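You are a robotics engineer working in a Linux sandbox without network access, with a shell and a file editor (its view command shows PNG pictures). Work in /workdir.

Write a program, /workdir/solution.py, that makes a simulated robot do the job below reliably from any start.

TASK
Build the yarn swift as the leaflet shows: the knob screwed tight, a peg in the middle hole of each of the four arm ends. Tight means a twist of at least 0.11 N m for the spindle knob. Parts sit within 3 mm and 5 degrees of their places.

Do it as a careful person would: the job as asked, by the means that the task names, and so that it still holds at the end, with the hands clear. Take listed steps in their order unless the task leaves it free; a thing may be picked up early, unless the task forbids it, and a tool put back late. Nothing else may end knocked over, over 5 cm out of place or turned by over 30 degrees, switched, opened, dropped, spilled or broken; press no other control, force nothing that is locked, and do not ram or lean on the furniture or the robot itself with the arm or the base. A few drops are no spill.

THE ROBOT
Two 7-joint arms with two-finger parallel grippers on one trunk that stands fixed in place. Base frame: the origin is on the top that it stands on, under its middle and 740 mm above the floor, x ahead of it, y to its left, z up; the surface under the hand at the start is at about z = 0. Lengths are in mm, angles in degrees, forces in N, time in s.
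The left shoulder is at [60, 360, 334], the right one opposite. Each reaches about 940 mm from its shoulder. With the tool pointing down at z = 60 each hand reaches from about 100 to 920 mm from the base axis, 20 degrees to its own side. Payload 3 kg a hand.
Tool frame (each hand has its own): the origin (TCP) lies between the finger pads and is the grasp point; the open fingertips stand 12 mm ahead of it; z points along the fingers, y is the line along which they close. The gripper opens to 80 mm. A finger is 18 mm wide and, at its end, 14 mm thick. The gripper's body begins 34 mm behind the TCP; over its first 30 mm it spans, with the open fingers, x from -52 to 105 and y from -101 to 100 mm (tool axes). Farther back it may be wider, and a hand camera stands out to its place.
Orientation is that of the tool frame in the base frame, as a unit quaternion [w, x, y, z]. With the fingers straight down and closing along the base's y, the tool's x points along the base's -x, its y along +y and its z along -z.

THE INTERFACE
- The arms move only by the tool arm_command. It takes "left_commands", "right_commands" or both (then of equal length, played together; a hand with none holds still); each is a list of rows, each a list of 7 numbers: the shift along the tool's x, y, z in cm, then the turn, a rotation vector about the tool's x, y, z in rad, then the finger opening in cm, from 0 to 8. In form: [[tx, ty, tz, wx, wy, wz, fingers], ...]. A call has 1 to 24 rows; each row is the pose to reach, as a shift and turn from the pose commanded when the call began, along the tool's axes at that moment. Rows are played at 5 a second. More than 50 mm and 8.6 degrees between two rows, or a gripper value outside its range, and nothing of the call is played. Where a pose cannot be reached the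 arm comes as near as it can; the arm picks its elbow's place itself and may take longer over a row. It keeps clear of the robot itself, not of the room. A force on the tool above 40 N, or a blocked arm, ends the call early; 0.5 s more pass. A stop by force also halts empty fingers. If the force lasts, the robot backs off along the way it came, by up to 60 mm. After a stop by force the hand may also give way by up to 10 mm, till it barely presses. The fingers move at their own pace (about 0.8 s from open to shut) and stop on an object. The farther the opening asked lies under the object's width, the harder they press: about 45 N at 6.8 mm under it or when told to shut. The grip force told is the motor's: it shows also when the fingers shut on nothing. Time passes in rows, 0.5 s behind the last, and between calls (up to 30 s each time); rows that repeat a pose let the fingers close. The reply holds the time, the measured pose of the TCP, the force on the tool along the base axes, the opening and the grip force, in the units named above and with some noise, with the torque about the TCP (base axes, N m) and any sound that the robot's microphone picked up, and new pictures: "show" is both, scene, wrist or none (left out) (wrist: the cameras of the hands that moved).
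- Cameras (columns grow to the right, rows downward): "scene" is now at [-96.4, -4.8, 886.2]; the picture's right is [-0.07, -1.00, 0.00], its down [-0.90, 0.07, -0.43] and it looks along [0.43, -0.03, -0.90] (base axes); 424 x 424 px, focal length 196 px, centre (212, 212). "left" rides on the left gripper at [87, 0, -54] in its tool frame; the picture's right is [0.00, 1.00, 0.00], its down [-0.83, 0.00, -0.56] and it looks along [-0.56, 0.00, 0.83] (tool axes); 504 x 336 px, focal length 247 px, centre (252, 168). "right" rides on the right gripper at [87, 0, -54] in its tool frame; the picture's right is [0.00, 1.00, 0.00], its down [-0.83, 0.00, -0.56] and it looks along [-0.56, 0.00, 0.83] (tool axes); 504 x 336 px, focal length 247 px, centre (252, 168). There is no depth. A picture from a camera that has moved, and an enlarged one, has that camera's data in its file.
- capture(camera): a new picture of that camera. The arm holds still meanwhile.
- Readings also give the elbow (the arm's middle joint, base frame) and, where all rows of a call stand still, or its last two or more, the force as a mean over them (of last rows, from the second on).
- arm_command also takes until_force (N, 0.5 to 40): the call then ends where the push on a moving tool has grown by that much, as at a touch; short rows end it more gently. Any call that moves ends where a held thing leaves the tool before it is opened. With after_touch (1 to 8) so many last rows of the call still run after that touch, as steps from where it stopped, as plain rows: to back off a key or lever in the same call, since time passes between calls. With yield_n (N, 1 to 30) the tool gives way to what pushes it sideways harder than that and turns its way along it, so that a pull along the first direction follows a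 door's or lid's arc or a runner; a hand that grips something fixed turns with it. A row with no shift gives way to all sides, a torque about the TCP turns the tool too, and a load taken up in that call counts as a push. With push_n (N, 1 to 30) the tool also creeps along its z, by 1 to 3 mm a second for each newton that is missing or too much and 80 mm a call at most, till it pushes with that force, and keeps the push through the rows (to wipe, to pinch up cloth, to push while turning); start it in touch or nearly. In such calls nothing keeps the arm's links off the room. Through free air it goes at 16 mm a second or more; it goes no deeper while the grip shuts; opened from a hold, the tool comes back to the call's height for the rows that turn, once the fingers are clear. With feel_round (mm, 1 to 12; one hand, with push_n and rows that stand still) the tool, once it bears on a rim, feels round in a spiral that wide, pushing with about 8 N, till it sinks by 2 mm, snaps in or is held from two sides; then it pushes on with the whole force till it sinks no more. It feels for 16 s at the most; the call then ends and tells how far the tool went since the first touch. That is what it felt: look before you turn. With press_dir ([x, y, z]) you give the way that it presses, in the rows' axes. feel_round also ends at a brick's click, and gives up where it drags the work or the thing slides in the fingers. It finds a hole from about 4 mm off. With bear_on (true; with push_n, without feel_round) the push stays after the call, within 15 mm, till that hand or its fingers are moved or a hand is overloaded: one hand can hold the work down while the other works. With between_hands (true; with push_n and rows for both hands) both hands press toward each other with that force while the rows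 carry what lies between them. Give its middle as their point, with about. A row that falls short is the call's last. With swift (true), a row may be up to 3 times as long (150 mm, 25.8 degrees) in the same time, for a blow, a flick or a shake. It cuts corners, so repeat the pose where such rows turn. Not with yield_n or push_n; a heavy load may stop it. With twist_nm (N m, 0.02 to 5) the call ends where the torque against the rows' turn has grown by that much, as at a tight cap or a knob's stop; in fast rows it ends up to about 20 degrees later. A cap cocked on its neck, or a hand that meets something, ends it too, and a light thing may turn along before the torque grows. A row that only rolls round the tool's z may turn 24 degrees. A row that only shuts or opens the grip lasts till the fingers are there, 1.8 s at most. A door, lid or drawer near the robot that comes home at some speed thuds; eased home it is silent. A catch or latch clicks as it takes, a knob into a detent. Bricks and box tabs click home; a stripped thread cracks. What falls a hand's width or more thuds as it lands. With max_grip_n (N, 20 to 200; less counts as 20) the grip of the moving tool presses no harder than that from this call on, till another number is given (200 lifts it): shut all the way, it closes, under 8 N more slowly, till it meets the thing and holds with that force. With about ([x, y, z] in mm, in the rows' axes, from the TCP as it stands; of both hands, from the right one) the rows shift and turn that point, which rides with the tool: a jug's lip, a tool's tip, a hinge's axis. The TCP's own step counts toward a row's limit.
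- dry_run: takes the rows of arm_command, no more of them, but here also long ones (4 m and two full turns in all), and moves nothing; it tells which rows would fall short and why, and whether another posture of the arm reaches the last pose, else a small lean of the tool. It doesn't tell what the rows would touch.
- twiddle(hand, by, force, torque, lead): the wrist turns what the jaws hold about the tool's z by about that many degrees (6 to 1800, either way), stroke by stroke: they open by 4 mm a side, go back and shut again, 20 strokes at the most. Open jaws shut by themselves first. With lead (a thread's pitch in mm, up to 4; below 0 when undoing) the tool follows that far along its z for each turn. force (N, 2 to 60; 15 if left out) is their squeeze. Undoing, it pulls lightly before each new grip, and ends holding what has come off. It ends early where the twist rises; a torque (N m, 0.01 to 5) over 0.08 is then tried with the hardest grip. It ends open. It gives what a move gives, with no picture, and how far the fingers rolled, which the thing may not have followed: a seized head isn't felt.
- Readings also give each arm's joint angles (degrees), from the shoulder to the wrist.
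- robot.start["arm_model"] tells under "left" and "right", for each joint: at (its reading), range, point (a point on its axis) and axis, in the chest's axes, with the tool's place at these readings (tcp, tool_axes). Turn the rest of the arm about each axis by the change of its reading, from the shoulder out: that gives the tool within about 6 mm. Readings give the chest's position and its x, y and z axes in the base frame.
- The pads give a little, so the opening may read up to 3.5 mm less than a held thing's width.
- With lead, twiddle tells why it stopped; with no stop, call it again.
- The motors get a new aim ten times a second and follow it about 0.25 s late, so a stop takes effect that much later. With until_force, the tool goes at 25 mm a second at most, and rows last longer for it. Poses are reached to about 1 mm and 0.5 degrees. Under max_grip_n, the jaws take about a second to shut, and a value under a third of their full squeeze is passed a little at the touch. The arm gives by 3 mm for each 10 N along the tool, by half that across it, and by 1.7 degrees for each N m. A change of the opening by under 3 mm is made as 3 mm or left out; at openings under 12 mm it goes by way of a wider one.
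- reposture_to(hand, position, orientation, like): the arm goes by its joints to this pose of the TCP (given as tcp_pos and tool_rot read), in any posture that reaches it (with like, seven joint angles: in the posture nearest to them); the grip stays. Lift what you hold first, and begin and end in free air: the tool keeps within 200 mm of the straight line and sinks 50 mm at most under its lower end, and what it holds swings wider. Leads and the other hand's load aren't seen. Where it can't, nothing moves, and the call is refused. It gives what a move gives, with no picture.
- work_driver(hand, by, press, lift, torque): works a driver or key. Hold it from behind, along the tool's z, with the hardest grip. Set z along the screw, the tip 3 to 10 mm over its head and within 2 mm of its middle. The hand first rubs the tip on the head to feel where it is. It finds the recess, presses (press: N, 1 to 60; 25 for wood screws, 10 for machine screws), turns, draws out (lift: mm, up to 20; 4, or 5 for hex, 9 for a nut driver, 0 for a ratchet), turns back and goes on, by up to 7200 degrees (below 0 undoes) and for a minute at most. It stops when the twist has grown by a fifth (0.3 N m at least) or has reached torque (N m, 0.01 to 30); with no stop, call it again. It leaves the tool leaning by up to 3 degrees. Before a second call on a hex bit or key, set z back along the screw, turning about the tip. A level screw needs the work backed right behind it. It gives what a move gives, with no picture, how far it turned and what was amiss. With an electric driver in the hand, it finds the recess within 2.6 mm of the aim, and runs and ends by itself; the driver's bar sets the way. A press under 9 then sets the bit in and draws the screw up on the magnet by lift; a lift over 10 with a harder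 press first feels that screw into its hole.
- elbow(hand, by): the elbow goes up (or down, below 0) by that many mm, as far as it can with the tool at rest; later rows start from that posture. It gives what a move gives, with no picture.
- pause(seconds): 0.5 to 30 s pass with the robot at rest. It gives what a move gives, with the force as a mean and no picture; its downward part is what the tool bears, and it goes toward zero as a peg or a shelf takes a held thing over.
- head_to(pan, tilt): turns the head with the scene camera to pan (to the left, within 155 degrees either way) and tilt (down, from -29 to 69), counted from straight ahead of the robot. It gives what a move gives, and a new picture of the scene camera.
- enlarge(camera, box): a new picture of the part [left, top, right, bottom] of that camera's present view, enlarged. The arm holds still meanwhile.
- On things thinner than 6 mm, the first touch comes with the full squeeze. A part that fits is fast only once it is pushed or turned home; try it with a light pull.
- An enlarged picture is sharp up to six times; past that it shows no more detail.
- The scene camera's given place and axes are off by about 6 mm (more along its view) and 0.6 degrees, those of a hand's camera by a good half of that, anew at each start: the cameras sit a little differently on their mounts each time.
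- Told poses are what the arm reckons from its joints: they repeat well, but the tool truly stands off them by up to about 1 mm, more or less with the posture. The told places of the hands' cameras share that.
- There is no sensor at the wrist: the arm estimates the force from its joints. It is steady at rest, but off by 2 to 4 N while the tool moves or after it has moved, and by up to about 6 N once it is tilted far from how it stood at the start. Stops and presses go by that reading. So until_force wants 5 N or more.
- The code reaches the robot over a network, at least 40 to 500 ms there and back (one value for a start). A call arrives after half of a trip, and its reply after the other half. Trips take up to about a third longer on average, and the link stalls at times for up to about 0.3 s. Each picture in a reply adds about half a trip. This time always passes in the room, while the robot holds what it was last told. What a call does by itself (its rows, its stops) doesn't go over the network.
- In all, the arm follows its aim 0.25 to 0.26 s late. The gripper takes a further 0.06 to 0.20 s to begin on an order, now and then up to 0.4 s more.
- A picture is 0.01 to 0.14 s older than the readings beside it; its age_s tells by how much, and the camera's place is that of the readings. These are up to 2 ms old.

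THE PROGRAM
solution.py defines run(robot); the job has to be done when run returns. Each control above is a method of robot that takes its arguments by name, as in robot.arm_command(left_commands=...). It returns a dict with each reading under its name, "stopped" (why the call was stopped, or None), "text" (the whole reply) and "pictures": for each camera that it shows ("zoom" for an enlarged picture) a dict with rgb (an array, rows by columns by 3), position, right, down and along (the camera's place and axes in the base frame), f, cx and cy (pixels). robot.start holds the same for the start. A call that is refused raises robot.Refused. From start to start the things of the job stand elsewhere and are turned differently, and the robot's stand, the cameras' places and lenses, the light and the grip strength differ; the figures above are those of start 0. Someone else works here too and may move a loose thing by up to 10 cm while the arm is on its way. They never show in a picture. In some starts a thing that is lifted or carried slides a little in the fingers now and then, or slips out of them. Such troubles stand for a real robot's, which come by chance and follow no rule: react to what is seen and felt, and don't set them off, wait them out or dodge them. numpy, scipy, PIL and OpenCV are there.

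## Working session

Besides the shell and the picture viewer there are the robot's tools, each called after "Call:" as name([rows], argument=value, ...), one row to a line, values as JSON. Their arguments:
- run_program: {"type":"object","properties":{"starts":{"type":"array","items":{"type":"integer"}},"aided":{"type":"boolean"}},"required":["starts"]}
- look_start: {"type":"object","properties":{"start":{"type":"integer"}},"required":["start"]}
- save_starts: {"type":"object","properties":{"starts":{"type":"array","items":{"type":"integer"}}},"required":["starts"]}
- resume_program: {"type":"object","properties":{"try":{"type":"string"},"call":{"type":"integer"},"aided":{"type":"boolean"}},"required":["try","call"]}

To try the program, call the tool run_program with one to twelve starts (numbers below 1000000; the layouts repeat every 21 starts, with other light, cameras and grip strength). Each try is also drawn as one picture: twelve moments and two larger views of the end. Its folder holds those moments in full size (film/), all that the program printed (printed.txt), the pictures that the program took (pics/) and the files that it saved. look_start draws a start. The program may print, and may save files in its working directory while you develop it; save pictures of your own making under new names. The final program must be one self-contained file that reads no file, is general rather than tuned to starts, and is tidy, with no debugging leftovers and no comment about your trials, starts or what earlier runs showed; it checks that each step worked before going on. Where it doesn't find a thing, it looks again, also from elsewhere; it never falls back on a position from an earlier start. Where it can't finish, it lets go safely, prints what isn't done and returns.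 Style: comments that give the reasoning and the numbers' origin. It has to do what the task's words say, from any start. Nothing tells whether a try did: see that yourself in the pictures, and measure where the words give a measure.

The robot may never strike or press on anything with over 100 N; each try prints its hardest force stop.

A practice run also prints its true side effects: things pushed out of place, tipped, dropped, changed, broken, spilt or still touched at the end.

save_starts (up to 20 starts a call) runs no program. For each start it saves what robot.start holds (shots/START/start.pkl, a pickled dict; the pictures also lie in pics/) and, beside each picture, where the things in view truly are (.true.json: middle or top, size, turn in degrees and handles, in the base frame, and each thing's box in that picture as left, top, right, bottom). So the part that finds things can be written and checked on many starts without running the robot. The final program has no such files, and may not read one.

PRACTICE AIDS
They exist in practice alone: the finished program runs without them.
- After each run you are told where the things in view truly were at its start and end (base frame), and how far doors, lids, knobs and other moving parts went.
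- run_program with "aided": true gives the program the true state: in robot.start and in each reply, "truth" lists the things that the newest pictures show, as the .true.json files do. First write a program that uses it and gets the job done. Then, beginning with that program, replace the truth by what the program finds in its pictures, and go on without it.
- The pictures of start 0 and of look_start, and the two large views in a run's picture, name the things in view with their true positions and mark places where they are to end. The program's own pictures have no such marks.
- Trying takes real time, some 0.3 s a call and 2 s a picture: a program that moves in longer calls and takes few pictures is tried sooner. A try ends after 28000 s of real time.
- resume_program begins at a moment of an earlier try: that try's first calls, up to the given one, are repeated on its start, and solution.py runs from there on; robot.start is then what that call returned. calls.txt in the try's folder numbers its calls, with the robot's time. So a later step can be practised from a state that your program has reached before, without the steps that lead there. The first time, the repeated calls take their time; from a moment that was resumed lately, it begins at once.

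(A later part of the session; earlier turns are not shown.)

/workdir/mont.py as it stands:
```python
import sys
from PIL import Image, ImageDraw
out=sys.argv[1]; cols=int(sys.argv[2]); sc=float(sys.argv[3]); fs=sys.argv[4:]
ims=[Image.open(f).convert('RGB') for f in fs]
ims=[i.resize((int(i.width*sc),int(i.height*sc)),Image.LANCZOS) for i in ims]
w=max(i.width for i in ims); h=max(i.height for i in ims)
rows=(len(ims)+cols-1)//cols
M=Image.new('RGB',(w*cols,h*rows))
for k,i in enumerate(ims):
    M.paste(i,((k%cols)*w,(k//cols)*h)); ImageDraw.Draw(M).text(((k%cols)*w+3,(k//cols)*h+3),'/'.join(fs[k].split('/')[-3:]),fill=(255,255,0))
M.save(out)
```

```bash
cd /workdir; sed -n 10,22p runs/007_start0/calls.txt; tail -3 runs/007_start0/calls.txt; cat > lib1.py <<'E'
import numpy as np
from scipy.spatial.transform import Rotation as Rot
def quat(q): return Rot.from_quat([q[1],q[2],q[3],q[0]]).as_matrix()
def down(yaw=0,pitch=0):
    return Rot.from_euler('z',yaw,degrees=True).as_matrix()@np.diag([-1.,1,-1])@Rot.from_euler('y',pitch,degrees=True).as_matrix()
def hd(yaw): return np.array([-np.cos(np.radians(yaw)),-np.sin(np.radians(yaw)),0])
class H:
    def __init__(s,robot,h,g=80):
        s.r=robot; s.h=h; s.st=robot.start; s.g=g; s.p,s.R=s.pose()
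    def pose(s): return np.array(s.st[s.h+'_tcp_pos'],float),quat(s.st[s.h+'_tool_rot'])
    def rows(s,poses,lab='',**k):
        rows=[[*map(float,s.R.T@(np.array(p)-s.p)/10),*map(float,Rot.from_matrix(s.R.T@R).as_rotvec()),s.g/10] for p,R in poses]
        s.st=s.r.arm_command(**{s.h+'_commands':rows},**k)
        s.p,s.R=np.array(poses[-1][0],float),poses[-1][1]
        s.log(lab)
        if s.st['stopped']:
            q=s.pose()[0]; s.p=np.array([s.p[0],s.p[1],q[2]])
        return s.st
    def log(s,lab=''):
        h=s.h
        print(lab,np.round(s.p,1),s.st[h+'_tcp_pos'],'F',s.st[h+'_contact_force'],'T',s.st[h+'_torque'],s.st[h+'_grip_width'],(s.st['stopped'] or '')[:20])
    def move(s,p,R=None,g=None,step=40,**k):
        if R is None:R=s.R
        if g is not None: s.g=g
        p=np.array(p,float); p0,R0=s.p,s.R
        w=Rot.from_matrix(R0.T@R).as_rotvec()
        n=max(1,int(np.ceil(max(np.linalg.norm(p-p0)/step,np.degrees(np.linalg.norm(w))/8))))
        P=[(p0+(p-p0)*i/n,R0@Rot.from_rotvec(w*i/n).as_matrix()) for i in range(1,n+1)]
        for i in range(0,n,24):
            s.rows(P[i:i+24],**k)
            if s.st['stopped']: break
        return s.st
    def grip(s,g,**k):
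        s.g=g; return s.rows([(s.p,s.R)]*2,'grip',**k)
def tr(robot,name):
    r=robot.capture(camera='scene')
    for t in r.get('truth',[]):
        if any(n in t['name'] for n in name): print('   T',t['name'],t['centre'],t['yaw'],t['tilt'])
def proj(c,P):
    d=np.array(P,float)-np.array(c['position'])
    z=d@np.array(c['along'])
    return np.array([c['cx']+c['f']*(d@np.array(c['right']))/z,c['cy']+c['f']*(d@np.array(c['down']))/z]),z
def zoomat(robot,h,c,P,mm):
    u,z=proj(c,P); s=c['f']*mm/z/2
    return robot.enlarge(camera=h,box=[float(max(0,u[0]-1.5*s)),float(max(0,u[1]-s)),float(min(504,u[0]+1.5*s)),float(min(336,u[1]+s))])
E
cat lib1.py > solution.py; cat >> solution.py <<'E'
def run(robot):
    a=H(robot,'right',0)
    x,y=a.p[:2]
    a.move([x,y,121],step=3,until_force=8)
    robot.enlarge(camera='right',box=[210,115,294,171])
    for z in np.arange(120,108,-1.):
        a.rows([([x,y,z],a.R)]*3)
    robot.enlarge(camera='right',box=[210,115,294,171])
    a.move([x,y,31],step=4,until_force=10)
    tr(robot,['foot'])
E
```

```text
10 14.7 s arm_command
11 15.6 s arm_command
12 16.4 s arm_command
13 17.1 s arm_command
14 17.2 s capture
15 19.0 s arm_command
16 20.2 s arm_command
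17 21.3 s arm_command
18 23.7 s arm_command
19 23.7 s capture
20 26.0 s arm_command
21 27.3 s arm_command
22 28.1 s arm_command
88 104.2 s arm_command
89 108.4 s arm_command
90 108.4 s capture
```

Call:
resume_program(try="runs/007_start0", call=13, aided=true)

```text
start 0: the program ran to its end; ended at 38 s after 17 calls; force stops 0; side effects: swift foot is still touched; picture: runs/009_start0/film.png
truly, at the start (base frame, mm): cross foot middle [410.0, -315.0, 22.0], turned 90.0 degrees; swift spacer middle [515.0, -230.0, 31.0], turned 90.0 degrees; swift arm middle [620.0, -256.0, 20.0], turned 90.0 degrees; nylon washer middle [515.0, -310.0, 15.0], turned 90.0 degrees; swift arm middle [620.0, 216.0, 20.0], turned 90.0 degrees; nylon washer middle [407.0, -56.0, 15.0], turned -30.0 degrees; yarn peg middle [415.0, 170.0, 66.0], turned 90.0 degrees; yarn peg middle [415.0, 228.0, 66.0], turned 90.0 degrees; yarn peg middle [415.0, 286.0, 66.0], turned 90.0 degrees; yarn peg middle [415.0, 344.0, 66.0], turned 90.0 degrees; spindle knob middle [515.0, 280.0, 22.0], turned 90.0 degrees; swift foot with spindle middle [515.0, -20.0, 67.0], turned 90.0 degrees; grey project board middle [515.0, -20.0, 16.0], turned 90.0 degrees; yarn swift leaflet middle [208.0, -31.0, 133.0], turned 80.0 degrees
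truly, at the end (base frame, mm): cross foot middle [514.0, -20.0, 31.0], turned 0.0 degrees; swift spacer middle [515.0, -230.0, 31.0], turned 90.0 degrees; swift arm middle [620.0, -256.0, 20.0], turned 90.0 degrees; nylon washer middle [515.0, -310.0, 15.0], turned 90.0 degrees; swift arm middle [620.0, 216.0, 20.0], turned 90.0 degrees; nylon washer middle [407.0, -56.0, 15.0], turned -30.0 degrees; yarn peg middle [415.0, 170.0, 66.0], turned 90.0 degrees; yarn peg middle [415.0, 228.0, 66.0], turned 90.0 degrees; yarn peg middle [415.0, 286.0, 66.0], turned 90.0 degrees; yarn peg middle [415.0, 344.0, 66.0], turned 90.0 degrees; spindle knob middle [515.0, 280.0, 22.0], turned 90.0 degrees; swift foot with spindle middle [514.0, -20.0, 67.0], turned 90.0 degrees; grey project board middle [515.0, -20.0, 16.0], turned 90.0 degrees; orange t-shirt middle [338.0, 569.0, 31.0], its own corners (two of the hem, then the upper outer ends) [[327.0, 601.0, 9.0], [320.0, 575.0, 1.0], [252.0, 511.0, 1.0], [438.0, 597.0, 2.0]], the middle of its top edge [355.0, 526.0, 2.0], 22% lying open; yarn swift leaflet middle [208.0, -31.0, 133.0], turned 80.0 degrees
 [566.7 -19.8 121. ] [566.9, -19.8, 121.8] F [0.0, -0.5, -1.6] T [0.02, 0.0, 0.12] 33.6 
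 [566.7 -19.8 120. ] [567.1, -19.6, 120.3] F [0.0, -1.1, -1.3] T [0.03, 0.07, 0.08] 33.6 
 [566.7 -19.8 119. ] [567.2, -19.6, 119.9] F [0.0, -1.0, -1.0] T [0.03, 0.07, 0.1] 33.6 
 [566.7 -19.8 118. ] [566.9, -19.7, 118.2] F [0.3, -1.0, -1.4] T [0.06, 0.11, 0.06] 33.6 
 [566.7 -19.8 117. ] [567.3, -19.6, 116.7] F [0.5, -0.7, -1.2] T [0.07, 0.1, -0.01] 33.6 
 [566.7 -19.8 116. ] [567.3, -19.5, 116.8] F [0.4, -1.1, -1.2] T [0.11, 0.09, -0.03] 33.6 
 [566.7 -19.8 115. ] [567.4, -19.5, 116.4] F [0.3, -0.8, 2.6] T [0.09, 0.3, 0.01] 33.6 
 [566.7 -19.8 114. ] [567.5, -19.5, 116.2] F [-0.2, -1.0, 5.8] T [0.06, 0.39, 0.01] 33.6 
 [566.7 -19.8 113. ] [567.4, -19.5, 116.1] F [-0.8, -1.3, 7.9] T [0.07, 0.42, 0.01] 33.6 
 [566.7 -19.8 112. ] [567.4, -19.6, 116.1] F [-0.3, 0.9, 8.1] T [0.08, 0.41, -0.07] 33.6 
 [566.7 -19.8 111. ] [567.8, -19.5, 114.7] F [-0.3, -1.1, 7.8] T [0.07, 0.49, -0.04] 33.6 
 [566.7 -19.8 110. ] [567.7, -19.9, 113.2] F [-0.7, -1.3, 7.6] T [0.05, 0.48, 0.0] 33.6 
 [566.7 -19.8 109. ] [566.6, -20.0, 109.1] F [0.2, -0.7, -1.1] T [0.08, 0.03, -0.02] 33.6 
 [566.7 -19.8  31. ] [567.4, -19.5, 39.1] F [0.0, -1.9, -1.9] T [0.11, 0.05, -0.29] 33.6 stopped in row 20 (r
   T cross foot [514.0, -20.0, 31.0] 0.0 178
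   T swift foot with spindle [514.0, -20.0, 67.0] 90.0 0
```

```bash
cd /workdir; ls runs/009_start0/pics runs/009_start0/film; python3 mont.py pics/a.png 3 1.2 runs/009_start0/pics/*zoom.png runs/009_start0/film/11*.png; python3 -c "
from PIL import Image
im=Image.open('runs/009_start0/film.png'); im.crop((0,600,1280,1000)).save('pics/b.png')"
```

```text
runs/009_start0/film:
00_0s.png
01_6s.png
02_6s.png
03_12s.png
04_17s.png
05_22s.png
06_22s.png
07_28s.png
08_37s.png
09_37s.png
10_37s.png
11_38s.png

runs/009_start0/pics:
019_zoom.json
019_zoom.png
034_zoom.json
034_zoom.png
037_scene.json
037_scene.png
```

View /workdir/pics/a.png

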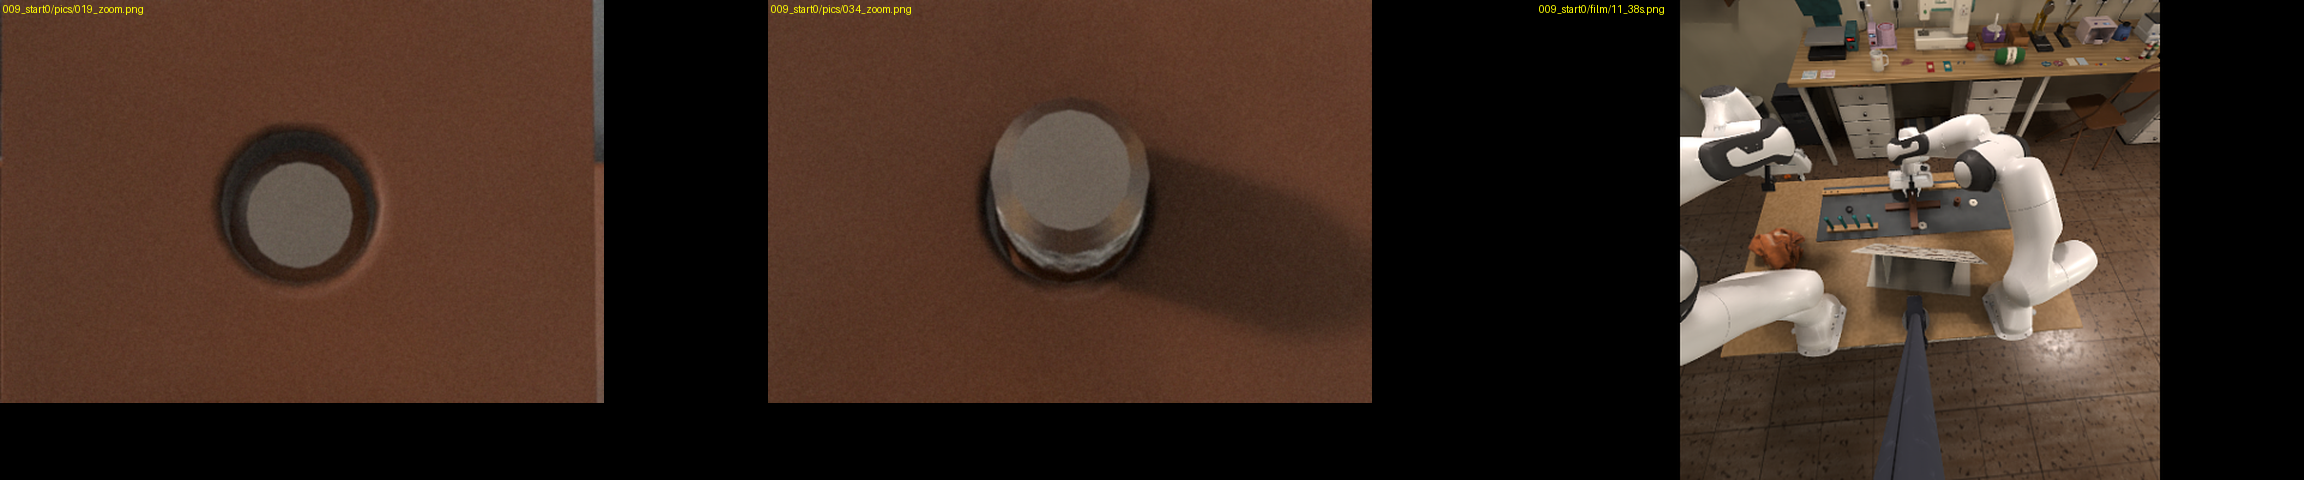

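View /workdir/pics/b.png

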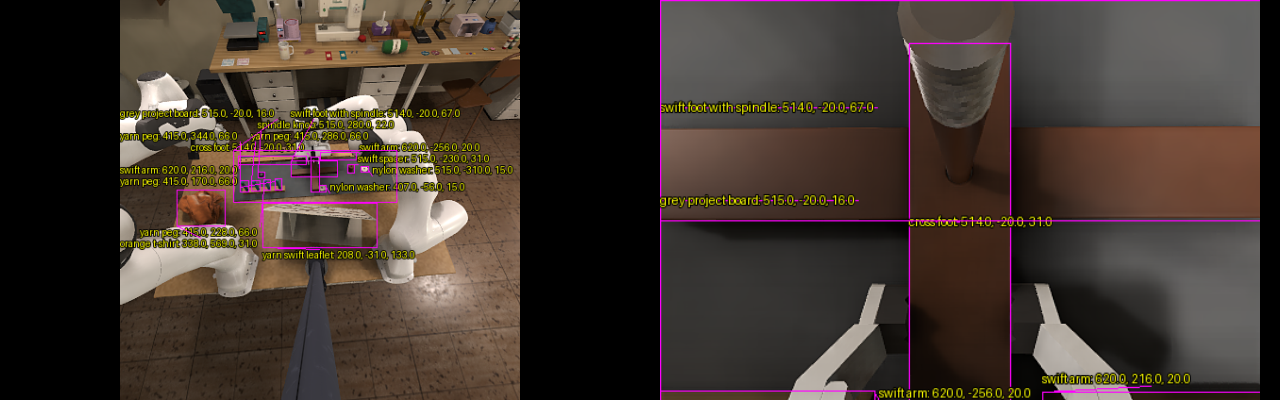

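```bash
cd /workdir; cat lib1.py > solution.py; cat >> solution.py <<'E'
def run(robot):
    a=H(robot,'right',0)
    x,y=a.p[:2]
    a.move([x,y,121],step=3,until_force=8)
    for mode in ('straight','dither.6','dither1.0'):
      for dx,dy in ((0,0),(.7,0),(-.7,0),(0,.7),(0,-.7)):
        a.move([x+dx,y+dy,120])
        r={'straight':0,'dither.6':.6,'dither1.0':1.}[mode]
        P=[([x+dx+r*np.cos(i*1.3),y+dy+r*np.sin(i*1.3),118.5-0.3*i],a.R) for i in range(22)]+[([x+dx,y+dy,110],a.R)]
        a.rows(P,lab=mode+str((dx,dy)),until_force=6)
    tr(robot,['foot'])
    a.move([x,y,120])
    a.rows([([x+np.cos(i*1.3),y+np.sin(i*1.3),118.5-0.3*i],a.R) for i in range(22)]+[([x,y,110],a.R)],until_force=10)
    a.move([x,y,48],step=4,until_force=8)
    for z in range(46,30,-2):
        a.rows([([x,y,z],a.R)]*3)
        if a.st['right_contact_force'][2]>6: break
    tr(robot,['foot'])
E
```

```text
(no output)
```

Call:
resume_program(try="runs/007_start0", call=13, aided=true)

```text
start 0: the program ran to its end; ended at 115 s after 43 calls; force stops 0; side effects: swift foot is still touched; picture: runs/010_start0/film.png
truly, at the start (base frame, mm): cross foot middle [410.0, -315.0, 22.0], turned 90.0 degrees; swift spacer middle [515.0, -230.0, 31.0], turned 90.0 degrees; swift arm middle [620.0, -256.0, 20.0], turned 90.0 degrees; nylon washer middle [515.0, -310.0, 15.0], turned 90.0 degrees; swift arm middle [620.0, 216.0, 20.0], turned 90.0 degrees; nylon washer middle [407.0, -56.0, 15.0], turned -30.0 degrees; yarn peg middle [415.0, 170.0, 66.0], turned 90.0 degrees; yarn peg middle [415.0, 228.0, 66.0], turned 90.0 degrees; yarn peg middle [415.0, 286.0, 66.0], turned 90.0 degrees; yarn peg middle [415.0, 344.0, 66.0], turned 90.0 degrees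; spindle knob middle [515.0, 280.0, 22.0], turned 90.0 degrees; swift foot with spindle middle [515.0, -20.0, 67.0], turned 90.0 degrees; grey project board middle [515.0, -20.0, 16.0], turned 90.0 degrees; yarn swift leaflet middle [208.0, -31.0, 133.0], turned 80.0 degrees
truly, at the end (base frame, mm): cross foot middle [516.0, -22.0, 27.0], turned 1.0 degrees; swift spacer middle [515.0, -230.0, 31.0], turned 90.0 degrees; swift arm middle [620.0, -256.0, 20.0], turned 90.0 degrees; nylon washer middle [515.0, -310.0, 15.0], turned 90.0 degrees; swift arm middle [620.0, 216.0, 20.0], turned 90.0 degrees; nylon washer middle [407.0, -56.0, 16.0], turned -30.0 degrees; yarn peg middle [415.0, 170.0, 66.0], turned 90.0 degrees; yarn peg middle [415.0, 228.0, 66.0], turned 90.0 degrees; yarn peg middle [415.0, 286.0, 66.0], turned 90.0 degrees; yarn peg middle [415.0, 344.0, 66.0], turned 90.0 degrees; spindle knob middle [515.0, 280.0, 22.0], turned 90.0 degrees; swift foot with spindle middle [515.0, -22.0, 67.0], turned 90.0 degrees; grey project board middle [515.0, -20.0, 16.0], turned 90.0 degrees; orange t-shirt middle [338.0, 569.0, 31.0], its own corners (two of the hem, then the upper outer ends) [[327.0, 601.0, 9.0], [320.0, 575.0, 1.0], [252.0, 511.0, 1.0], [438.0, 597.0, 2.0]], the middle of its top edge [355.0, 526.0, 2.0], 22% lying open; yarn swift leaflet middle [208.0, -31.0, 133.0], turned 80.0 degrees
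0.1, 118.0] F [0.3, -0.7, -2.7] T [0.02, 0.16, -0.18] 33.6 
dither.6(0, 0.7) [566.7 -19.1 110. ] [568.1, -19.8, 108.1] F [0.9, -1.3, -1.4] T [0.07, -0.01, -0.12] 33.6 
 [566.7 -20.5 120. ] [567.8, -21.5, 119.0] F [1.3, 0.0, -0.9] T [-0.05, 0.08, -0.1] 33.6 
dither.6(0, -0.7) [566.7 -20.5 110. ] [568.0, -21.5, 116.1] F [0.6, 0.4, 2.2] T [-0.05, 0.29, 0.02] 33.6 stopped in row 10 (r
 [566.7 -19.8 120. ] [567.0, -21.5, 118.2] F [1.7, 0.7, -1.6] T [0.0, 0.18, -0.01] 33.6 
dither1.0(0, 0) [566.7 -19.8 110. ] [567.8, -22.0, 115.9] F [0.5, 0.4, 2.5] T [-0.01, 0.27, 0.01] 33.6 stopped in row 11 (r
 [567.4 -19.8 120. ] [568.5, -21.7, 117.4] F [0.6, 0.6, -1.7] T [-0.11, -0.03, -0.02] 33.6 
dither1.0(0.7, 0) [567.4 -19.8 110. ] [568.7, -22.1, 108.2] F [0.3, -1.4, -0.8] T [0.15, -0.04, -0.04] 33.6 
 [566.  -19.8 120. ] [567.3, -22.1, 118.8] F [1.8, -0.8, -1.1] T [0.07, 0.13, -0.29] 33.6 
dither1.0(-0.7, 0) [566.  -19.8 110. ] [567.5, -22.0, 108.4] F [0.6, 0.1, -1.3] T [-0.05, -0.01, -0.04] 33.6 
 [566.7 -19.1 120. ] [568.2, -22.2, 118.4] F [1.3, -0.3, -2.4] T [0.09, 0.22, -0.14] 33.6 
dither1.0(0, 0.7) [566.7 -19.1 110. ] [568.0, -21.8, 108.0] F [0.9, -0.3, -0.8] T [0.07, -0.05, 0.01] 33.6 
 [566.7 -20.5 120. ] [567.7, -23.2, 118.5] F [1.4, -1.4, -1.0] T [0.11, 0.09, -0.3] 33.6 
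dither1.0(0, -0.7) [566.7 -20.5 110. ] [567.8, -22.7, 108.0] F [0.8, -0.5, -1.0] T [0.0, -0.12, -0.01] 33.6 
   T cross foot [515.0, -23.0, 98.0] 1.0 180
   T swift foot with spindle [515.0, -23.0, 67.0] 90.0 0
 [566.7 -19.8 120. ] [567.9, -22.6, 118.3] F [1.0, 0.0, -1.6] T [-0.06, 0.04, -0.15] 33.6 
 [566.7 -19.8 110. ] [568.0, -22.4, 108.5] F [0.3, 0.8, -0.2] T [-0.09, -0.11, 0.12] 33.6 
 [566.7 -19.8  48. ] [567.9, -22.1, 46.2] F [-0.4, 0.5, -1.4] T [-0.02, -0.11, -0.03] 33.6 
 [566.7 -19.8  46. ] [567.8, -21.8, 44.2] F [-0.5, 0.2, -1.2] T [0.04, -0.13, 0.0] 33.6 
 [566.7 -19.8  44. ] [567.9, -21.5, 42.1] F [-0.6, 0.4, -1.1] T [0.0, -0.14, 0.02] 33.6 
 [566.7 -19.8  42. ] [568.0, -22.0, 40.0] F [-0.1, 0.6, -0.9] T [-0.04, -0.06, 0.08] 33.6 
 [566.7 -19.8  40. ] [568.3, -22.1, 39.0] F [0.1, 0.4, -0.1] T [-0.06, 0.12, 0.03] 33.6 
 [566.7 -19.8  38. ] [568.2, -22.1, 37.4] F [0.7, 0.8, 2.3] T [-0.09, 0.39, 0.01] 33.6 
 [566.7 -19.8  36. ] [568.2, -22.0, 35.5] F [0.7, 0.5, 3.8] T [-0.14, 0.4, -0.03] 33.6 
 [566.7 -19.8  34. ] [568.4, -21.8, 35.3] F [-1.5, -0.5, 10.1] T [-0.1, 0.36, -0.06] 33.6 
   T cross foot [516.0, -22.0, 27.0] 1.0 178
   T swift foot with spindle [515.0, -22.0, 67.0] 90.0 0
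```

```bash
cd /workdir; grep -v "^ \[.* 120\. \]" runs/010_start0/printed.txt
```

```text
 [566.7 -19.8 121. ] [566.9, -19.8, 121.8] F [0.0, -0.5, -1.6] T [0.02, 0.0, 0.12] 33.6 
straight(0, 0) [566.7 -19.8 110. ] [567.0, -19.6, 116.5] F [0.4, -1.0, 0.7] T [0.12, -0.03, -0.17] 33.6 stopped in row 16 (r
straight(0.7, 0) [567.4 -19.8 110. ] [567.5, -19.7, 109.5] F [0.4, -1.0, -1.0] T [0.12, 0.05, -0.13] 33.6 
straight(-0.7, 0) [566.  -19.8 110. ] [567.2, -19.9, 116.4] F [1.4, -0.8, 0.4] T [0.01, 0.25, -0.18] 33.6 stopped in row 15 (r
straight(0, 0.7) [566.7 -19.1 110. ] [567.3, -19.3, 116.0] F [1.1, -1.2, -0.4] T [0.01, 0.12, -0.12] 33.6 stopped in row 16 (r
straight(0, -0.7) [566.7 -20.5 110. ] [567.6, -20.5, 110.1] F [-0.2, -1.2, -1.6] T [0.18, -0.01, -0.01] 33.6 
dither.6(0, 0) [566.7 -19.8 110. ] [567.3, -19.7, 109.7] F [0.2, -0.5, -1.6] T [0.1, -0.1, -0.03] 33.6 
dither.6(0.7, 0) [567.4 -19.8 110. ] [567.9, -19.6, 110.0] F [0.9, -0.4, -1.3] T [-0.01, 0.08, -0.13] 33.6 
dither.6(-0.7, 0) [566.  -19.8 110. ] [567.2, -20.3, 116.3] F [0.1, -0.4, 2.3] T [0.03, 0.35, -0.06] 33.6 stopped in row 16 (r
dither.6(0, 0.7) [566.7 -19.1 110. ] [568.1, -19.8, 108.1] F [0.9, -1.3, -1.4] T [0.07, -0.01, -0.12] 33.6 
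dither.6(0, -0.7) [566.7 -20.5 110. ] [568.0, -21.5, 116.1] F [0.6, 0.4, 2.2] T [-0.05, 0.29, 0.02] 33.6 stopped in row 10 (r
dither1.0(0, 0) [566.7 -19.8 110. ] [567.8, -22.0, 115.9] F [0.5, 0.4, 2.5] T [-0.01, 0.27, 0.01] 33.6 stopped in row 11 (r
dither1.0(0.7, 0) [567.4 -19.8 110. ] [568.7, -22.1, 108.2] F [0.3, -1.4, -0.8] T [0.15, -0.04, -0.04] 33.6 
dither1.0(-0.7, 0) [566.  -19.8 110. ] [567.5, -22.0, 108.4] F [0.6, 0.1, -1.3] T [-0.05, -0.01, -0.04] 33.6 
dither1.0(0, 0.7) [566.7 -19.1 110. ] [568.0, -21.8, 108.0] F [0.9, -0.3, -0.8] T [0.07, -0.05, 0.01] 33.6 
dither1.0(0, -0.7) [566.7 -20.5 110. ] [567.8, -22.7, 108.0] F [0.8, -0.5, -1.0] T [0.0, -0.12, -0.01] 33.6 
   T cross foot [515.0, -23.0, 98.0] 1.0 180
   T swift foot with spindle [515.0, -23.0, 67.0] 90.0 0
 [566.7 -19.8 110. ] [568.0, -22.4, 108.5] F [0.3, 0.8, -0.2] T [-0.09, -0.11, 0.12] 33.6 
 [566.7 -19.8  48. ] [567.9, -22.1, 46.2] F [-0.4, 0.5, -1.4] T [-0.02, -0.11, -0.03] 33.6 
 [566.7 -19.8  46. ] [567.8, -21.8, 44.2] F [-0.5, 0.2, -1.2] T [0.04, -0.13, 0.0] 33.6 
 [566.7 -19.8  44. ] [567.9, -21.5, 42.1] F [-0.6, 0.4, -1.1] T [0.0, -0.14, 0.02] 33.6 
 [566.7 -19.8  42. ] [568.0, -22.0, 40.0] F [-0.1, 0.6, -0.9] T [-0.04, -0.06, 0.08] 33.6 
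 [566.7 -19.8  40. ] [568.3, -22.1, 39.0] F [0.1, 0.4, -0.1] T [-0.06, 0.12, 0.03] 33.6 
 [566.7 -19.8  38. ] [568.2, -22.1, 37.4] F [0.7, 0.8, 2.3] T [-0.09, 0.39, 0.01] 33.6 
 [566.7 -19.8  36. ] [568.2, -22.0, 35.5] F [0.7, 0.5, 3.8] T [-0.14, 0.4, -0.03] 33.6 
 [566.7 -19.8  34. ] [568.4, -21.8, 35.3] F [-1.5, -0.5, 10.1] T [-0.1, 0.36, -0.06] 33.6 
   T cross foot [516.0, -22.0, 27.0] 1.0 178
   T swift foot with spindle [515.0, -22.0, 67.0] 90.0 0
```

```bash
cd /workdir; cat > lib2.py <<'E'
def sync(a):
    q=a.pose()[0]; e=q-a.p
    if np.linalg.norm(e)>0.8: a.p=a.p+e*0.8; return True
def goto(a,p,R=None,**k):
    a.move(p,R,**k)
    for i in range(3):
        if a.st['stopped'] or not sync(a): break
        a.move(p,R)
def pick(a,P,yaw,pitch,off,dz,w,zc=190):
    R=down(yaw,pitch); p=np.array(P,float)-off*hd(yaw)+[0,0,dz]
    goto(a,[p[0],p[1],zc],R,g=w+20)
    goto(a,p+[0,0,30],R)
    goto(a,p,R,step=10)
    a.grip(0)
    a.move([p[0],p[1],zc],R)
def lower(a,x,y,zend,f=9):
    for t in range(10):
        a.move([x,y,zend],step=4,until_force=f)
        z=a.pose()[0][2]
        if z<zend+2.5: return
        a.move([x,y,z+2.5])
        a.rows([([x+.8*np.cos(i*1.3+t),y+.8*np.sin(i*1.3+t),z+1.5-0.3*i],a.R) for i in range(16)]+[([x,y,z-4],a.R)],'dither',until_force=f)
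def thread(a,S,yaw2,pitch,off,dz,w,zfinal,ztip):
    R=down(yaw2,pitch); p=np.array([S[0],S[1],0.])-off*hd(yaw2)
    a.move(p+[0,0,190],R)
    goto(a,p+[0,0,ztip+dz+3],R)
    lower(a,p[0],p[1],zfinal+dz-1.5)
    a.grip(w+12)
    q=a.pose()[0]
    a.move([q[0],q[1],200],R)
def where(robot,name):
    r=robot.capture(camera='scene')
    return [t for t in r['truth'] if name in t['name']]
E
cat lib1.py lib2.py > solution.py; cat >> solution.py <<'E'
def run(robot):
    a=H(robot,'right'); l=H(robot,'left')
    l.move([450,400,320],down(0))
    def S():
        a.move([450,-350,250],down(0)); tr(robot,['foot','spacer','washer','arm']); return where(robot,'with spindle')[0]['centre']
    pick(a,[407,-56,19],135,30,0,8,38)
    a.move([515,-400,190],down(0,30)); a.move([515,-400,40]); a.move([515,-400,26],step=3,until_force=6); a.grip(55); a.move([515,-400,190])
    pick(a,[410,-315,33],90,36,33,0,34); thread(a,[515,-20],0,36,33,0,34,33,133); s=S()
    pick(a,[515,-230,51],0,34,0,2,32); thread(a,s,0,34,0,2,32,73,162); s=S()
    pick(a,[515,-310,19],0,34,0,8,38); thread(a,s,0,34,0,8,38,81,130); s=S()
    pick(a,[620,-256,29],90,34,30,0,28); thread(a,s,135,34,30,0,28,99,140); s=S()
    pick(l,[620,216,29],-90,34,30,0,28); thread(l,s,-135,34,30,0,28,99,131); l.move([450,400,250],down(0)); s=S()
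    w=[t for t in where(robot,'washer') if t['centre'][2]<30][0]['centre']
    pick(a,[w[0],w[1],19],0,34,0,8,38); thread(a,s,0,34,0,8,38,107,130); s=S()
    pick(l,[515,280,32],0,0,0,-3,33)
    l.move([s[0],s[1],190]); goto(l,[s[0],s[1],145],show='wrist')
E
```

```text
(no output)
```

Call:
run_program(starts=[0], aided=true)

```text
start 0: the program ran to its end; ended at 191 s after 127 calls; force stops 0; side effects: swift knob is still touched; picture: runs/011_start0/film.png
truly, at the start (base frame, mm): cross foot middle [410.0, -315.0, 22.0], turned 90.0 degrees; swift spacer middle [515.0, -230.0, 31.0], turned 90.0 degrees; swift arm middle [620.0, -256.0, 20.0], turned 90.0 degrees; nylon washer middle [515.0, -310.0, 15.0], turned 90.0 degrees; swift arm middle [620.0, 216.0, 20.0], turned 90.0 degrees; nylon washer middle [407.0, -56.0, 15.0], turned -30.0 degrees; yarn peg middle [415.0, 170.0, 66.0], turned 90.0 degrees; yarn peg middle [415.0, 228.0, 66.0], turned 90.0 degrees; yarn peg middle [415.0, 286.0, 66.0], turned 90.0 degrees; yarn peg middle [415.0, 344.0, 66.0], turned 90.0 degrees; spindle knob middle [515.0, 280.0, 22.0], turned 90.0 degrees; swift foot with spindle middle [515.0, -20.0, 67.0], turned 90.0 degrees; grey project board middle [515.0, -20.0, 16.0], turned 90.0 degrees; yarn swift leaflet middle [208.0, -31.0, 133.0], turned 80.0 degrees
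truly, at the end (base frame, mm): cross foot middle [511.0, -20.0, 22.0], turned 1.0 degrees; swift spacer middle [511.0, -20.0, 53.0], turned 91.0 degrees; swift arm middle [511.0, -20.0, 90.0], turned 136.0 degrees; nylon washer middle [511.0, -20.0, 77.0], turned 91.0 degrees; swift arm middle [511.0, -20.0, 90.0], turned 46.0 degrees; nylon washer middle [511.0, -19.0, 103.0], turned -164.0 degrees; yarn peg middle [408.0, 169.0, 66.0], turned 91.0 degrees; yarn peg middle [407.0, 227.0, 66.0], turned 91.0 degrees; yarn peg middle [406.0, 285.0, 66.0], turned 102.0 degrees; yarn peg middle [405.0, 343.0, 66.0], turned 91.0 degrees; spindle knob middle [512.0, -20.0, 138.0], turned 91.0 degrees; swift foot with spindle middle [511.0, -20.0, 67.0], turned 91.0 degrees; grey project board middle [510.0, -19.0, 16.0], turned 91.0 degrees; yarn swift leaflet middle [208.0, -31.0, 133.0], turned 80.0 degrees
[1.3, -0.8, -0.7] T [0.08, 0.18, -0.22] 57.6 
 [ 515. -400.  190.] [514.8, -400.5, 190.2] F [1.6, -0.5, -0.7] T [0.1, 0.21, -0.18] 57.6 
 [ 515. -400.   57.] [514.7, -400.0, 56.9] F [-0.3, 0.2, -0.9] T [0.07, 0.02, -0.06] 57.6 
 [ 515. -400.   27.] [514.4, -400.2, 26.7] F [-0.6, 0.6, -1.1] T [0.0, 0.02, -0.01] 57.6 
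grip [ 515. -400.   27.] [514.0, -400.2, 27.2] F [-0.6, 0.4, -1.2] T [-0.04, 0.0, -0.01] 35.8 
 [ 515. -400.  190.] [514.4, -400.3, 190.6] F [0.1, -0.7, -0.9] T [0.05, 0.2, -0.18] 35.8 
 [515. -20. 190.] [513.6, -20.0, 190.7] F [-0.5, 0.3, 0.4] T [0.0, -0.03, -0.13] 35.8 
 [515. -20. 141.] [513.9, -19.8, 141.9] F [0.9, -1.1, 0.7] T [0.18, 0.06, -0.1] 35.8 
 [515. -20. 141.] [514.8, -20.2, 141.3] F [1.0, -1.1, 0.2] T [0.06, 0.07, -0.1] 35.8 
 [515.  -20.  113.5] [514.8, -20.0, 115.1] F [-0.9, -1.4, 3.1] T [0.11, -0.05, -0.09] 35.8 
grip [515.  -20.  113.5] [514.7, -20.2, 113.9] F [-0.2, -0.9, 0.3] T [0.06, -0.01, -0.07] 49.7 
 [514.7 -20.2 200. ] [514.3, -21.4, 199.5] F [0.3, 0.3, -1.9] T [-0.07, 0.12, -0.02] 49.7 
 [ 450. -350.  250.] [450.7, -350.8, 249.7] F [0.3, 1.0, -0.1] T [-0.13, 0.08, -0.07] 49.7 
   T cross foot [515.0, -20.0, 22.0] 0.0 180
   T swift spacer [515.0, -20.0, 53.0] 90.0 0
   T swift arm [516.0, -20.0, 90.0] 135.0 0
   T nylon washer [515.0, -20.0, 77.0] 90.0 0
   T swift arm [516.0, -21.0, 90.0] 45.0 180
   T nylon washer [516.0, -20.0, 103.0] -165.0 0
   T swift foot with spindle [515.0, -20.0, 67.0] 90.0 0
 [515. 280. 190.] [514.3, 279.2, 190.0] F [0.7, -1.0, 0.8] T [0.14, 0.06, 0.05] 52.8 
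 [515. 280. 190.] [515.5, 280.1, 189.7] F [0.9, -0.4, 0.4] T [0.02, 0.08, 0.07] 52.8 
 [515. 280.  59.] [515.6, 280.1, 58.6] F [-1.4, -0.3, 1.5] T [0.05, -0.1, 0.04] 52.8 
 [515. 280.  29.] [518.5, 279.5, 33.8] F [11.1, 1.9, 10.1] T [-0.04, 1.73, 0.03] 52.8 
 [515. 280.  29.] [516.3, 280.1, 28.6] F [10.1, 1.3, 9.0] T [-0.04, 1.34, 0.1] 52.8 
 [515. 280.  29.] [515.5, 280.2, 28.7] F [12.2, 1.3, 9.4] T [0.06, 1.41, -0.02] 52.8 
grip [515. 280.  29.] [515.1, 280.0, 28.9] F [11.1, 1.7, 6.6] T [0.09, 1.45, -0.2] 33.1 
 [515. 280. 190.] [511.5, 280.5, 186.8] F [0.7, 1.3, 1.0] T [0.01, -0.02, 0.01] 33.1 
 [515. -20. 190.] [512.3, -19.1, 186.8] F [1.6, 0.8, 2.0] T [-0.15, 0.34, 0.05] 33.1 
 [515. -20. 145.] [512.0, -19.8, 141.4] F [0.5, 0.0, 2.2] T [0.12, 0.11, 0.04] 33.1 
 [515. -20. 145.] [513.9, -19.8, 144.5] F [1.3, -0.8, 2.1] T [0.09, 0.12, 0.01] 33.1 
 [515. -20. 145.] [514.8, -19.8, 145.2] F [1.0, -1.1, 1.6] T [0.08, 0.16, 0.01] 33.1
```

```bash
cd /workdir; grep -E "stopped|dither|grip| T [a-z]" runs/011_start0/printed.txt; tail -3 runs/011_start0/calls.txt
```

```text
grip [407. -56.  27.] [407.0, -56.2, 26.6] F [1.9, 0.9, -0.3] T [-0.2, 0.11, 0.01] 35.8 
grip [ 515. -400.   26.] [515.3, -400.7, 26.2] F [2.1, -0.2, 2.6] T [0.0, -0.06, 0.0] 54.7 
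grip [ 410. -282.   33.] [409.4, -282.1, 32.8] F [-1.1, -0.5, -0.6] T [-0.09, 0.1, 0.02] 33.6 
grip [548.  -20.   31.5] [547.7, -19.8, 31.8] F [-0.4, 0.2, 0.0] T [-0.09, 0.0, 0.04] 45.6 
   T cross foot [515.0, -20.0, 22.0] 0.0 180
   T swift spacer [515.0, -230.0, 31.0] 90.0 0
   T swift arm [620.0, -256.0, 20.0] 90.0 0
   T nylon washer [515.0, -310.0, 15.0] 90.0 0
   T swift arm [620.0, 216.0, 20.0] 90.0 180
   T nylon washer [515.0, -400.0, 15.0] -165.0 0
   T swift foot with spindle [515.0, -20.0, 67.0] 90.0 0
grip [ 515. -230.   53.] [514.3, -230.0, 52.8] F [0.7, -0.2, 0.4] T [-0.05, 0.11, -0.01] 31.0 
 [515.  -20.   73.5] [515.1, -19.6, 147.5] F [0.5, 0.7, -0.8] T [-0.14, 0.05, 0.0] 31.0 stopped in row 7 (ri
dither [515.  -20.  143.5] [515.2, -20.2, 143.9] F [0.9, 0.2, -0.8] T [-0.08, 0.07, -0.04] 31.0 
grip [515.  -20.   73.5] [515.0, -19.9, 73.8] F [0.6, 1.0, -1.3] T [-0.13, 0.14, 0.09] 43.9 
   T cross foot [515.0, -20.0, 22.0] 0.0 180
   T swift spacer [515.0, -20.0, 53.0] 90.0 0
   T swift arm [620.0, -256.0, 20.0] 90.0 0
   T nylon washer [515.0, -310.0, 15.0] 90.0 0
   T swift arm [620.0, 216.0, 20.0] 90.0 180
   T nylon washer [515.0, -400.0, 15.0] -165.0 0
   T swift foot with spindle [515.0, -20.0, 67.0] 90.0 0
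grip [ 515. -310.   27.] [515.2, -310.1, 26.6] F [0.0, 0.5, 0.1] T [-0.07, -0.02, 0.04] 36.7 
grip [515.  -20.   87.5] [515.3, -20.5, 87.6] F [0.8, -0.5, -0.4] T [0.14, 0.11, -0.04] 49.9 
   T cross foot [515.0, -20.0, 22.0] 0.0 180
   T swift spacer [515.0, -20.0, 53.0] 90.0 0
   T swift arm [620.0, -256.0, 20.0] 90.0 0
   T nylon washer [515.0, -20.0, 77.0] 90.0 0
   T swift arm [620.0, 216.0, 20.0] 90.0 180
   T nylon washer [515.0, -400.0, 15.0] -165.0 0
   T swift foot with spindle [515.0, -20.0, 67.0] 90.0 0
grip [ 620. -226.   29.] [619.9, -225.8, 28.7] F [1.1, 1.2, -1.6] T [-0.03, 0.14, 0.08] 27.6 
 [493.8   1.2  97.5] [494.9, 2.0, 124.0] F [-0.1, -0.3, -0.6] T [-0.13, 0.06, -0.01] 27.6 stopped in row 7 (ri
dither [493.8   1.2 120. ] [494.5, 1.4, 119.6] F [0.7, 1.4, -3.0] T [-0.17, 0.06, -0.13] 27.6 
grip [493.8   1.2  97.5] [494.3, 1.6, 97.8] F [-0.3, 0.8, -2.1] T [-0.25, -0.1, 0.05] 39.6 
   T cross foot [515.0, -20.0, 22.0] 0.0 180
   T swift spacer [515.0, -20.0, 53.0] 90.0 0
   T swift arm [516.0, -20.0, 90.0] 135.0 0
   T nylon washer [515.0, -20.0, 77.0] 90.0 0
   T swift arm [620.0, 216.0, 20.0] 90.0 180
   T nylon washer [515.0, -400.0, 15.0] -165.0 0
   T swift foot with spindle [515.0, -20.0, 67.0] 90.0 0
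grip [620. 186.  29.] [620.3, 185.9, 29.1] F [0.9, -0.1, 2.5] T [-0.04, 0.18, 0.25] 27.6 
 [493.8 -41.2  97.5] [494.2, -41.8, 115.0] F [0.4, -1.0, 5.4] T [0.02, 0.58, 0.26] 27.6 stopped in row 7 (le
dither [493.8 -41.2 111. ] [494.2, -41.8, 110.5] F [-0.2, -0.8, 2.8] T [0.19, 0.3, 0.27] 27.6 
grip [493.8 -41.2  97.5] [494.1, -42.3, 98.6] F [-0.1, 0.3, 4.3] T [-0.07, 0.37, 0.11] 39.6 
   T cross foot [515.0, -20.0, 22.0] 0.0 180
   T swift spacer [515.0, -20.0, 53.0] 90.0 0
   T swift arm [516.0, -20.0, 90.0] 135.0 0
   T nylon washer [515.0, -20.0, 77.0] 90.0 0
   T swift arm [516.0, -21.0, 90.0] 45.0 180
   T nylon washer [515.0, -400.0, 15.0] -165.0 0
   T swift foot with spindle [515.0, -20.0, 67.0] 90.0 0
grip [ 515. -400.   27.] [514.0, -400.2, 27.2] F [-0.6, 0.4, -1.2] T [-0.04, 0.0, -0.01] 35.8 
grip [515.  -20.  113.5] [514.7, -20.2, 113.9] F [-0.2, -0.9, 0.3] T [0.06, -0.01, -0.07] 49.7 
   T cross foot [515.0, -20.0, 22.0] 0.0 180
   T swift spacer [515.0, -20.0, 53.0] 90.0 0
   T swift arm [516.0, -20.0, 90.0] 135.0 0
   T nylon washer [515.0, -20.0, 77.0] 90.0 0
   T swift arm [516.0, -21.0, 90.0] 45.0 180
   T nylon washer [516.0, -20.0, 103.0] -165.0 0
   T swift foot with spindle [515.0, -20.0, 67.0] 90.0 0
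grip [515. 280.  29.] [515.1, 280.0, 28.9] F [11.1, 1.7, 6.6] T [0.09, 1.45, -0.2] 33.1 
125 189.8 s arm_command
126 190.6 s arm_command
127 191.3 s arm_command
```

```bash
cd /workdir; cat lib1.py lib2.py > solution.py; cat >> solution.py <<'E'
def run(robot):
    l=H(robot,'left',0)
    # knob sits 2.5 mm toward +x in the hand
    print([t for t in robot.start.get('truth',[]) if 'knob' in t['name'] or 'spindle' in t['name']])
    goto(l,[511,-20,145],show='wrist')
    tr(robot,['knob','spindle'])
    for z in range(143,130,-1):
        l.rows([([511,-20,z],l.R)]*3)
        if l.st['left_contact_force'][2]>6: break
    tr(robot,['knob','spindle'])
    for i in range(3):
        r=robot.twiddle(hand='left',by=720,lead=1.25,torque=0.15)
        print(r['text']); print([k for k in r])
        tr(robot,['knob','spindle','arm'])
E
```

```text
(no output)
```

Call:
resume_program(try="runs/011_start0", call=127, aided=true)

```text
start 0: the program ran to its end; ended at 351 s after 15 calls; force stops 0; side effects: none; picture: runs/012_start0/film.png
truly, at the start (base frame, mm): cross foot middle [410.0, -315.0, 22.0], turned 90.0 degrees; swift spacer middle [515.0, -230.0, 31.0], turned 90.0 degrees; swift arm middle [620.0, -256.0, 20.0], turned 90.0 degrees; nylon washer middle [515.0, -310.0, 15.0], turned 90.0 degrees; swift arm middle [620.0, 216.0, 20.0], turned 90.0 degrees; nylon washer middle [407.0, -56.0, 15.0], turned -30.0 degrees; yarn peg middle [415.0, 170.0, 66.0], turned 90.0 degrees; yarn peg middle [415.0, 228.0, 66.0], turned 90.0 degrees; yarn peg middle [415.0, 286.0, 66.0], turned 90.0 degrees; yarn peg middle [415.0, 344.0, 66.0], turned 90.0 degrees; spindle knob middle [515.0, 280.0, 22.0], turned 90.0 degrees; swift foot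 with spindle middle [515.0, -20.0, 67.0], turned 90.0 degrees; grey project board middle [515.0, -20.0, 16.0], turned 90.0 degrees; yarn swift leaflet middle [208.0, -31.0, 133.0], turned 80.0 degrees
truly, at the end (base frame, mm): cross foot middle [509.0, -15.0, 22.0], turned -4.0 degrees; swift spacer middle [510.0, -15.0, 53.0], turned 86.0 degrees; swift arm middle [510.0, -15.0, 90.0], turned 131.0 degrees; nylon washer middle [510.0, -15.0, 77.0], turned 86.0 degrees; swift arm middle [510.0, -15.0, 90.0], turned 41.0 degrees; nylon washer middle [510.0, -15.0, 103.0], turned -169.0 degrees; yarn peg middle [408.0, 169.0, 66.0], turned 91.0 degrees; yarn peg middle [407.0, 227.0, 66.0], turned 91.0 degrees; yarn peg middle [406.0, 285.0, 66.0], turned 102.0 degrees; yarn peg middle [405.0, 343.0, 66.0], turned 91.0 degrees; spindle knob middle [509.0, -15.0, 119.0], turned 89.0 degrees; swift foot with spindle middle [509.0, -15.0, 67.0], turned 85.0 degrees; grey project board middle [510.0, -19.0, 16.0], turned 91.0 degrees; yarn swift leaflet middle [208.0, -31.0, 133.0], turned 80.0 degrees
.07]
right_torque: [-0.1, 0.02, -0.08]
right_grip_width: 49.7
right_finger_force: 0.1
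right_joint angles: [10.2, -20.8, -9.0, 153.6, -4.2, 47.0, 4.4]
right_elbow: [27.0, -379.0, 658.0]
chest position: [0.1, 0.0, 334.1]
chest axes: [[1.0, 0.0, 0.0], [0.0, 1.0, 0.0], [0.0, 0.0, 1.0]]
head pan, tilt: [-4.2, 64.5]
fingers rolled: 720.0
strokes: 5
['stopped', 'text', 'clock', 'left_tcp_pos', 'left_tool_rot', 'left_contact_force', 'left_mean force', 'left_torque', 'left_grip_width', 'left_finger_force', 'left_joint angles', 'left_elbow', 'right_tcp_pos', 'right_tool_rot', 'right_contact_force', 'right_mean force', 'right_torque', 'right_grip_width', 'right_finger_force', 'right_joint angles', 'right_elbow', 'chest position', 'chest axes', 'head pan, tilt', 'fingers rolled', 'strokes', 'truth', 'pictures']
   T swift arm [510.0, -16.0, 90.0] 131.0 0
   T swift arm [510.0, -16.0, 90.0] 41.0 180
   T spindle knob [510.0, -16.0, 122.0] 90.0 0
   T swift foot with spindle [510.0, -16.0, 67.0] 85.0 0
clock: 350.8
left_tcp_pos: [508.8, -15.1, 126.2]
left_tool_rot: [0.004, 1.0, -0.014, -0.004]
left_contact_force: [0.7, -0.6, 1.5]
left_mean force: [0.61, -0.46, 1.25]
left_torque: [0.17, 0.0, 0.16]
left_grip_width: 51.6
left_finger_force: 0.1
left_joint angles: [-0.7, 30.9, 41.2, 118.4, -29.6, 41.4, -122.3]
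left_elbow: [275.9, 308.1, 573.0]
right_tcp_pos: [450.8, -350.1, 249.6]
right_tool_rot: [0.0, -0.001, 1.0, 0.002]
right_contact_force: [0.1, 0.3, 0.0]
right_mean force: [0.09, 0.37, 0.11]
right_torque: [-0.1, 0.02, -0.08]
right_grip_width: 49.7
right_finger_force: 0.0
right_joint angles: [10.2, -20.8, -9.0, 153.6, -4.1, 47.0, 4.4]
right_elbow: [27.0, -379.0, 658.0]
chest position: [0.1, 0.0, 334.1]
chest axes: [[1.0, 0.0, 0.0], [0.0, 1.0, 0.0], [0.0, 0.0, 1.0]]
head pan, tilt: [-4.2, 64.5]
fingers rolled: 720.0
strokes: 5
['stopped', 'text', 'clock', 'left_tcp_pos', 'left_tool_rot', 'left_contact_force', 'left_mean force', 'left_torque', 'left_grip_width', 'left_finger_force', 'left_joint angles', 'left_elbow', 'right_tcp_pos', 'right_tool_rot', 'right_contact_force', 'right_mean force', 'right_torque', 'right_grip_width', 'right_finger_force', 'right_joint angles', 'right_elbow', 'chest position', 'chest axes', 'head pan, tilt', 'fingers rolled', 'strokes', 'truth', 'pictures']
   T swift arm [510.0, -15.0, 90.0] 131.0 0
   T swift arm [510.0, -15.0, 90.0] 41.0 180
   T spindle knob [509.0, -15.0, 119.0] 89.0 0
   T swift foot with spindle [509.0, -15.0, 67.0] 85.0 0
```

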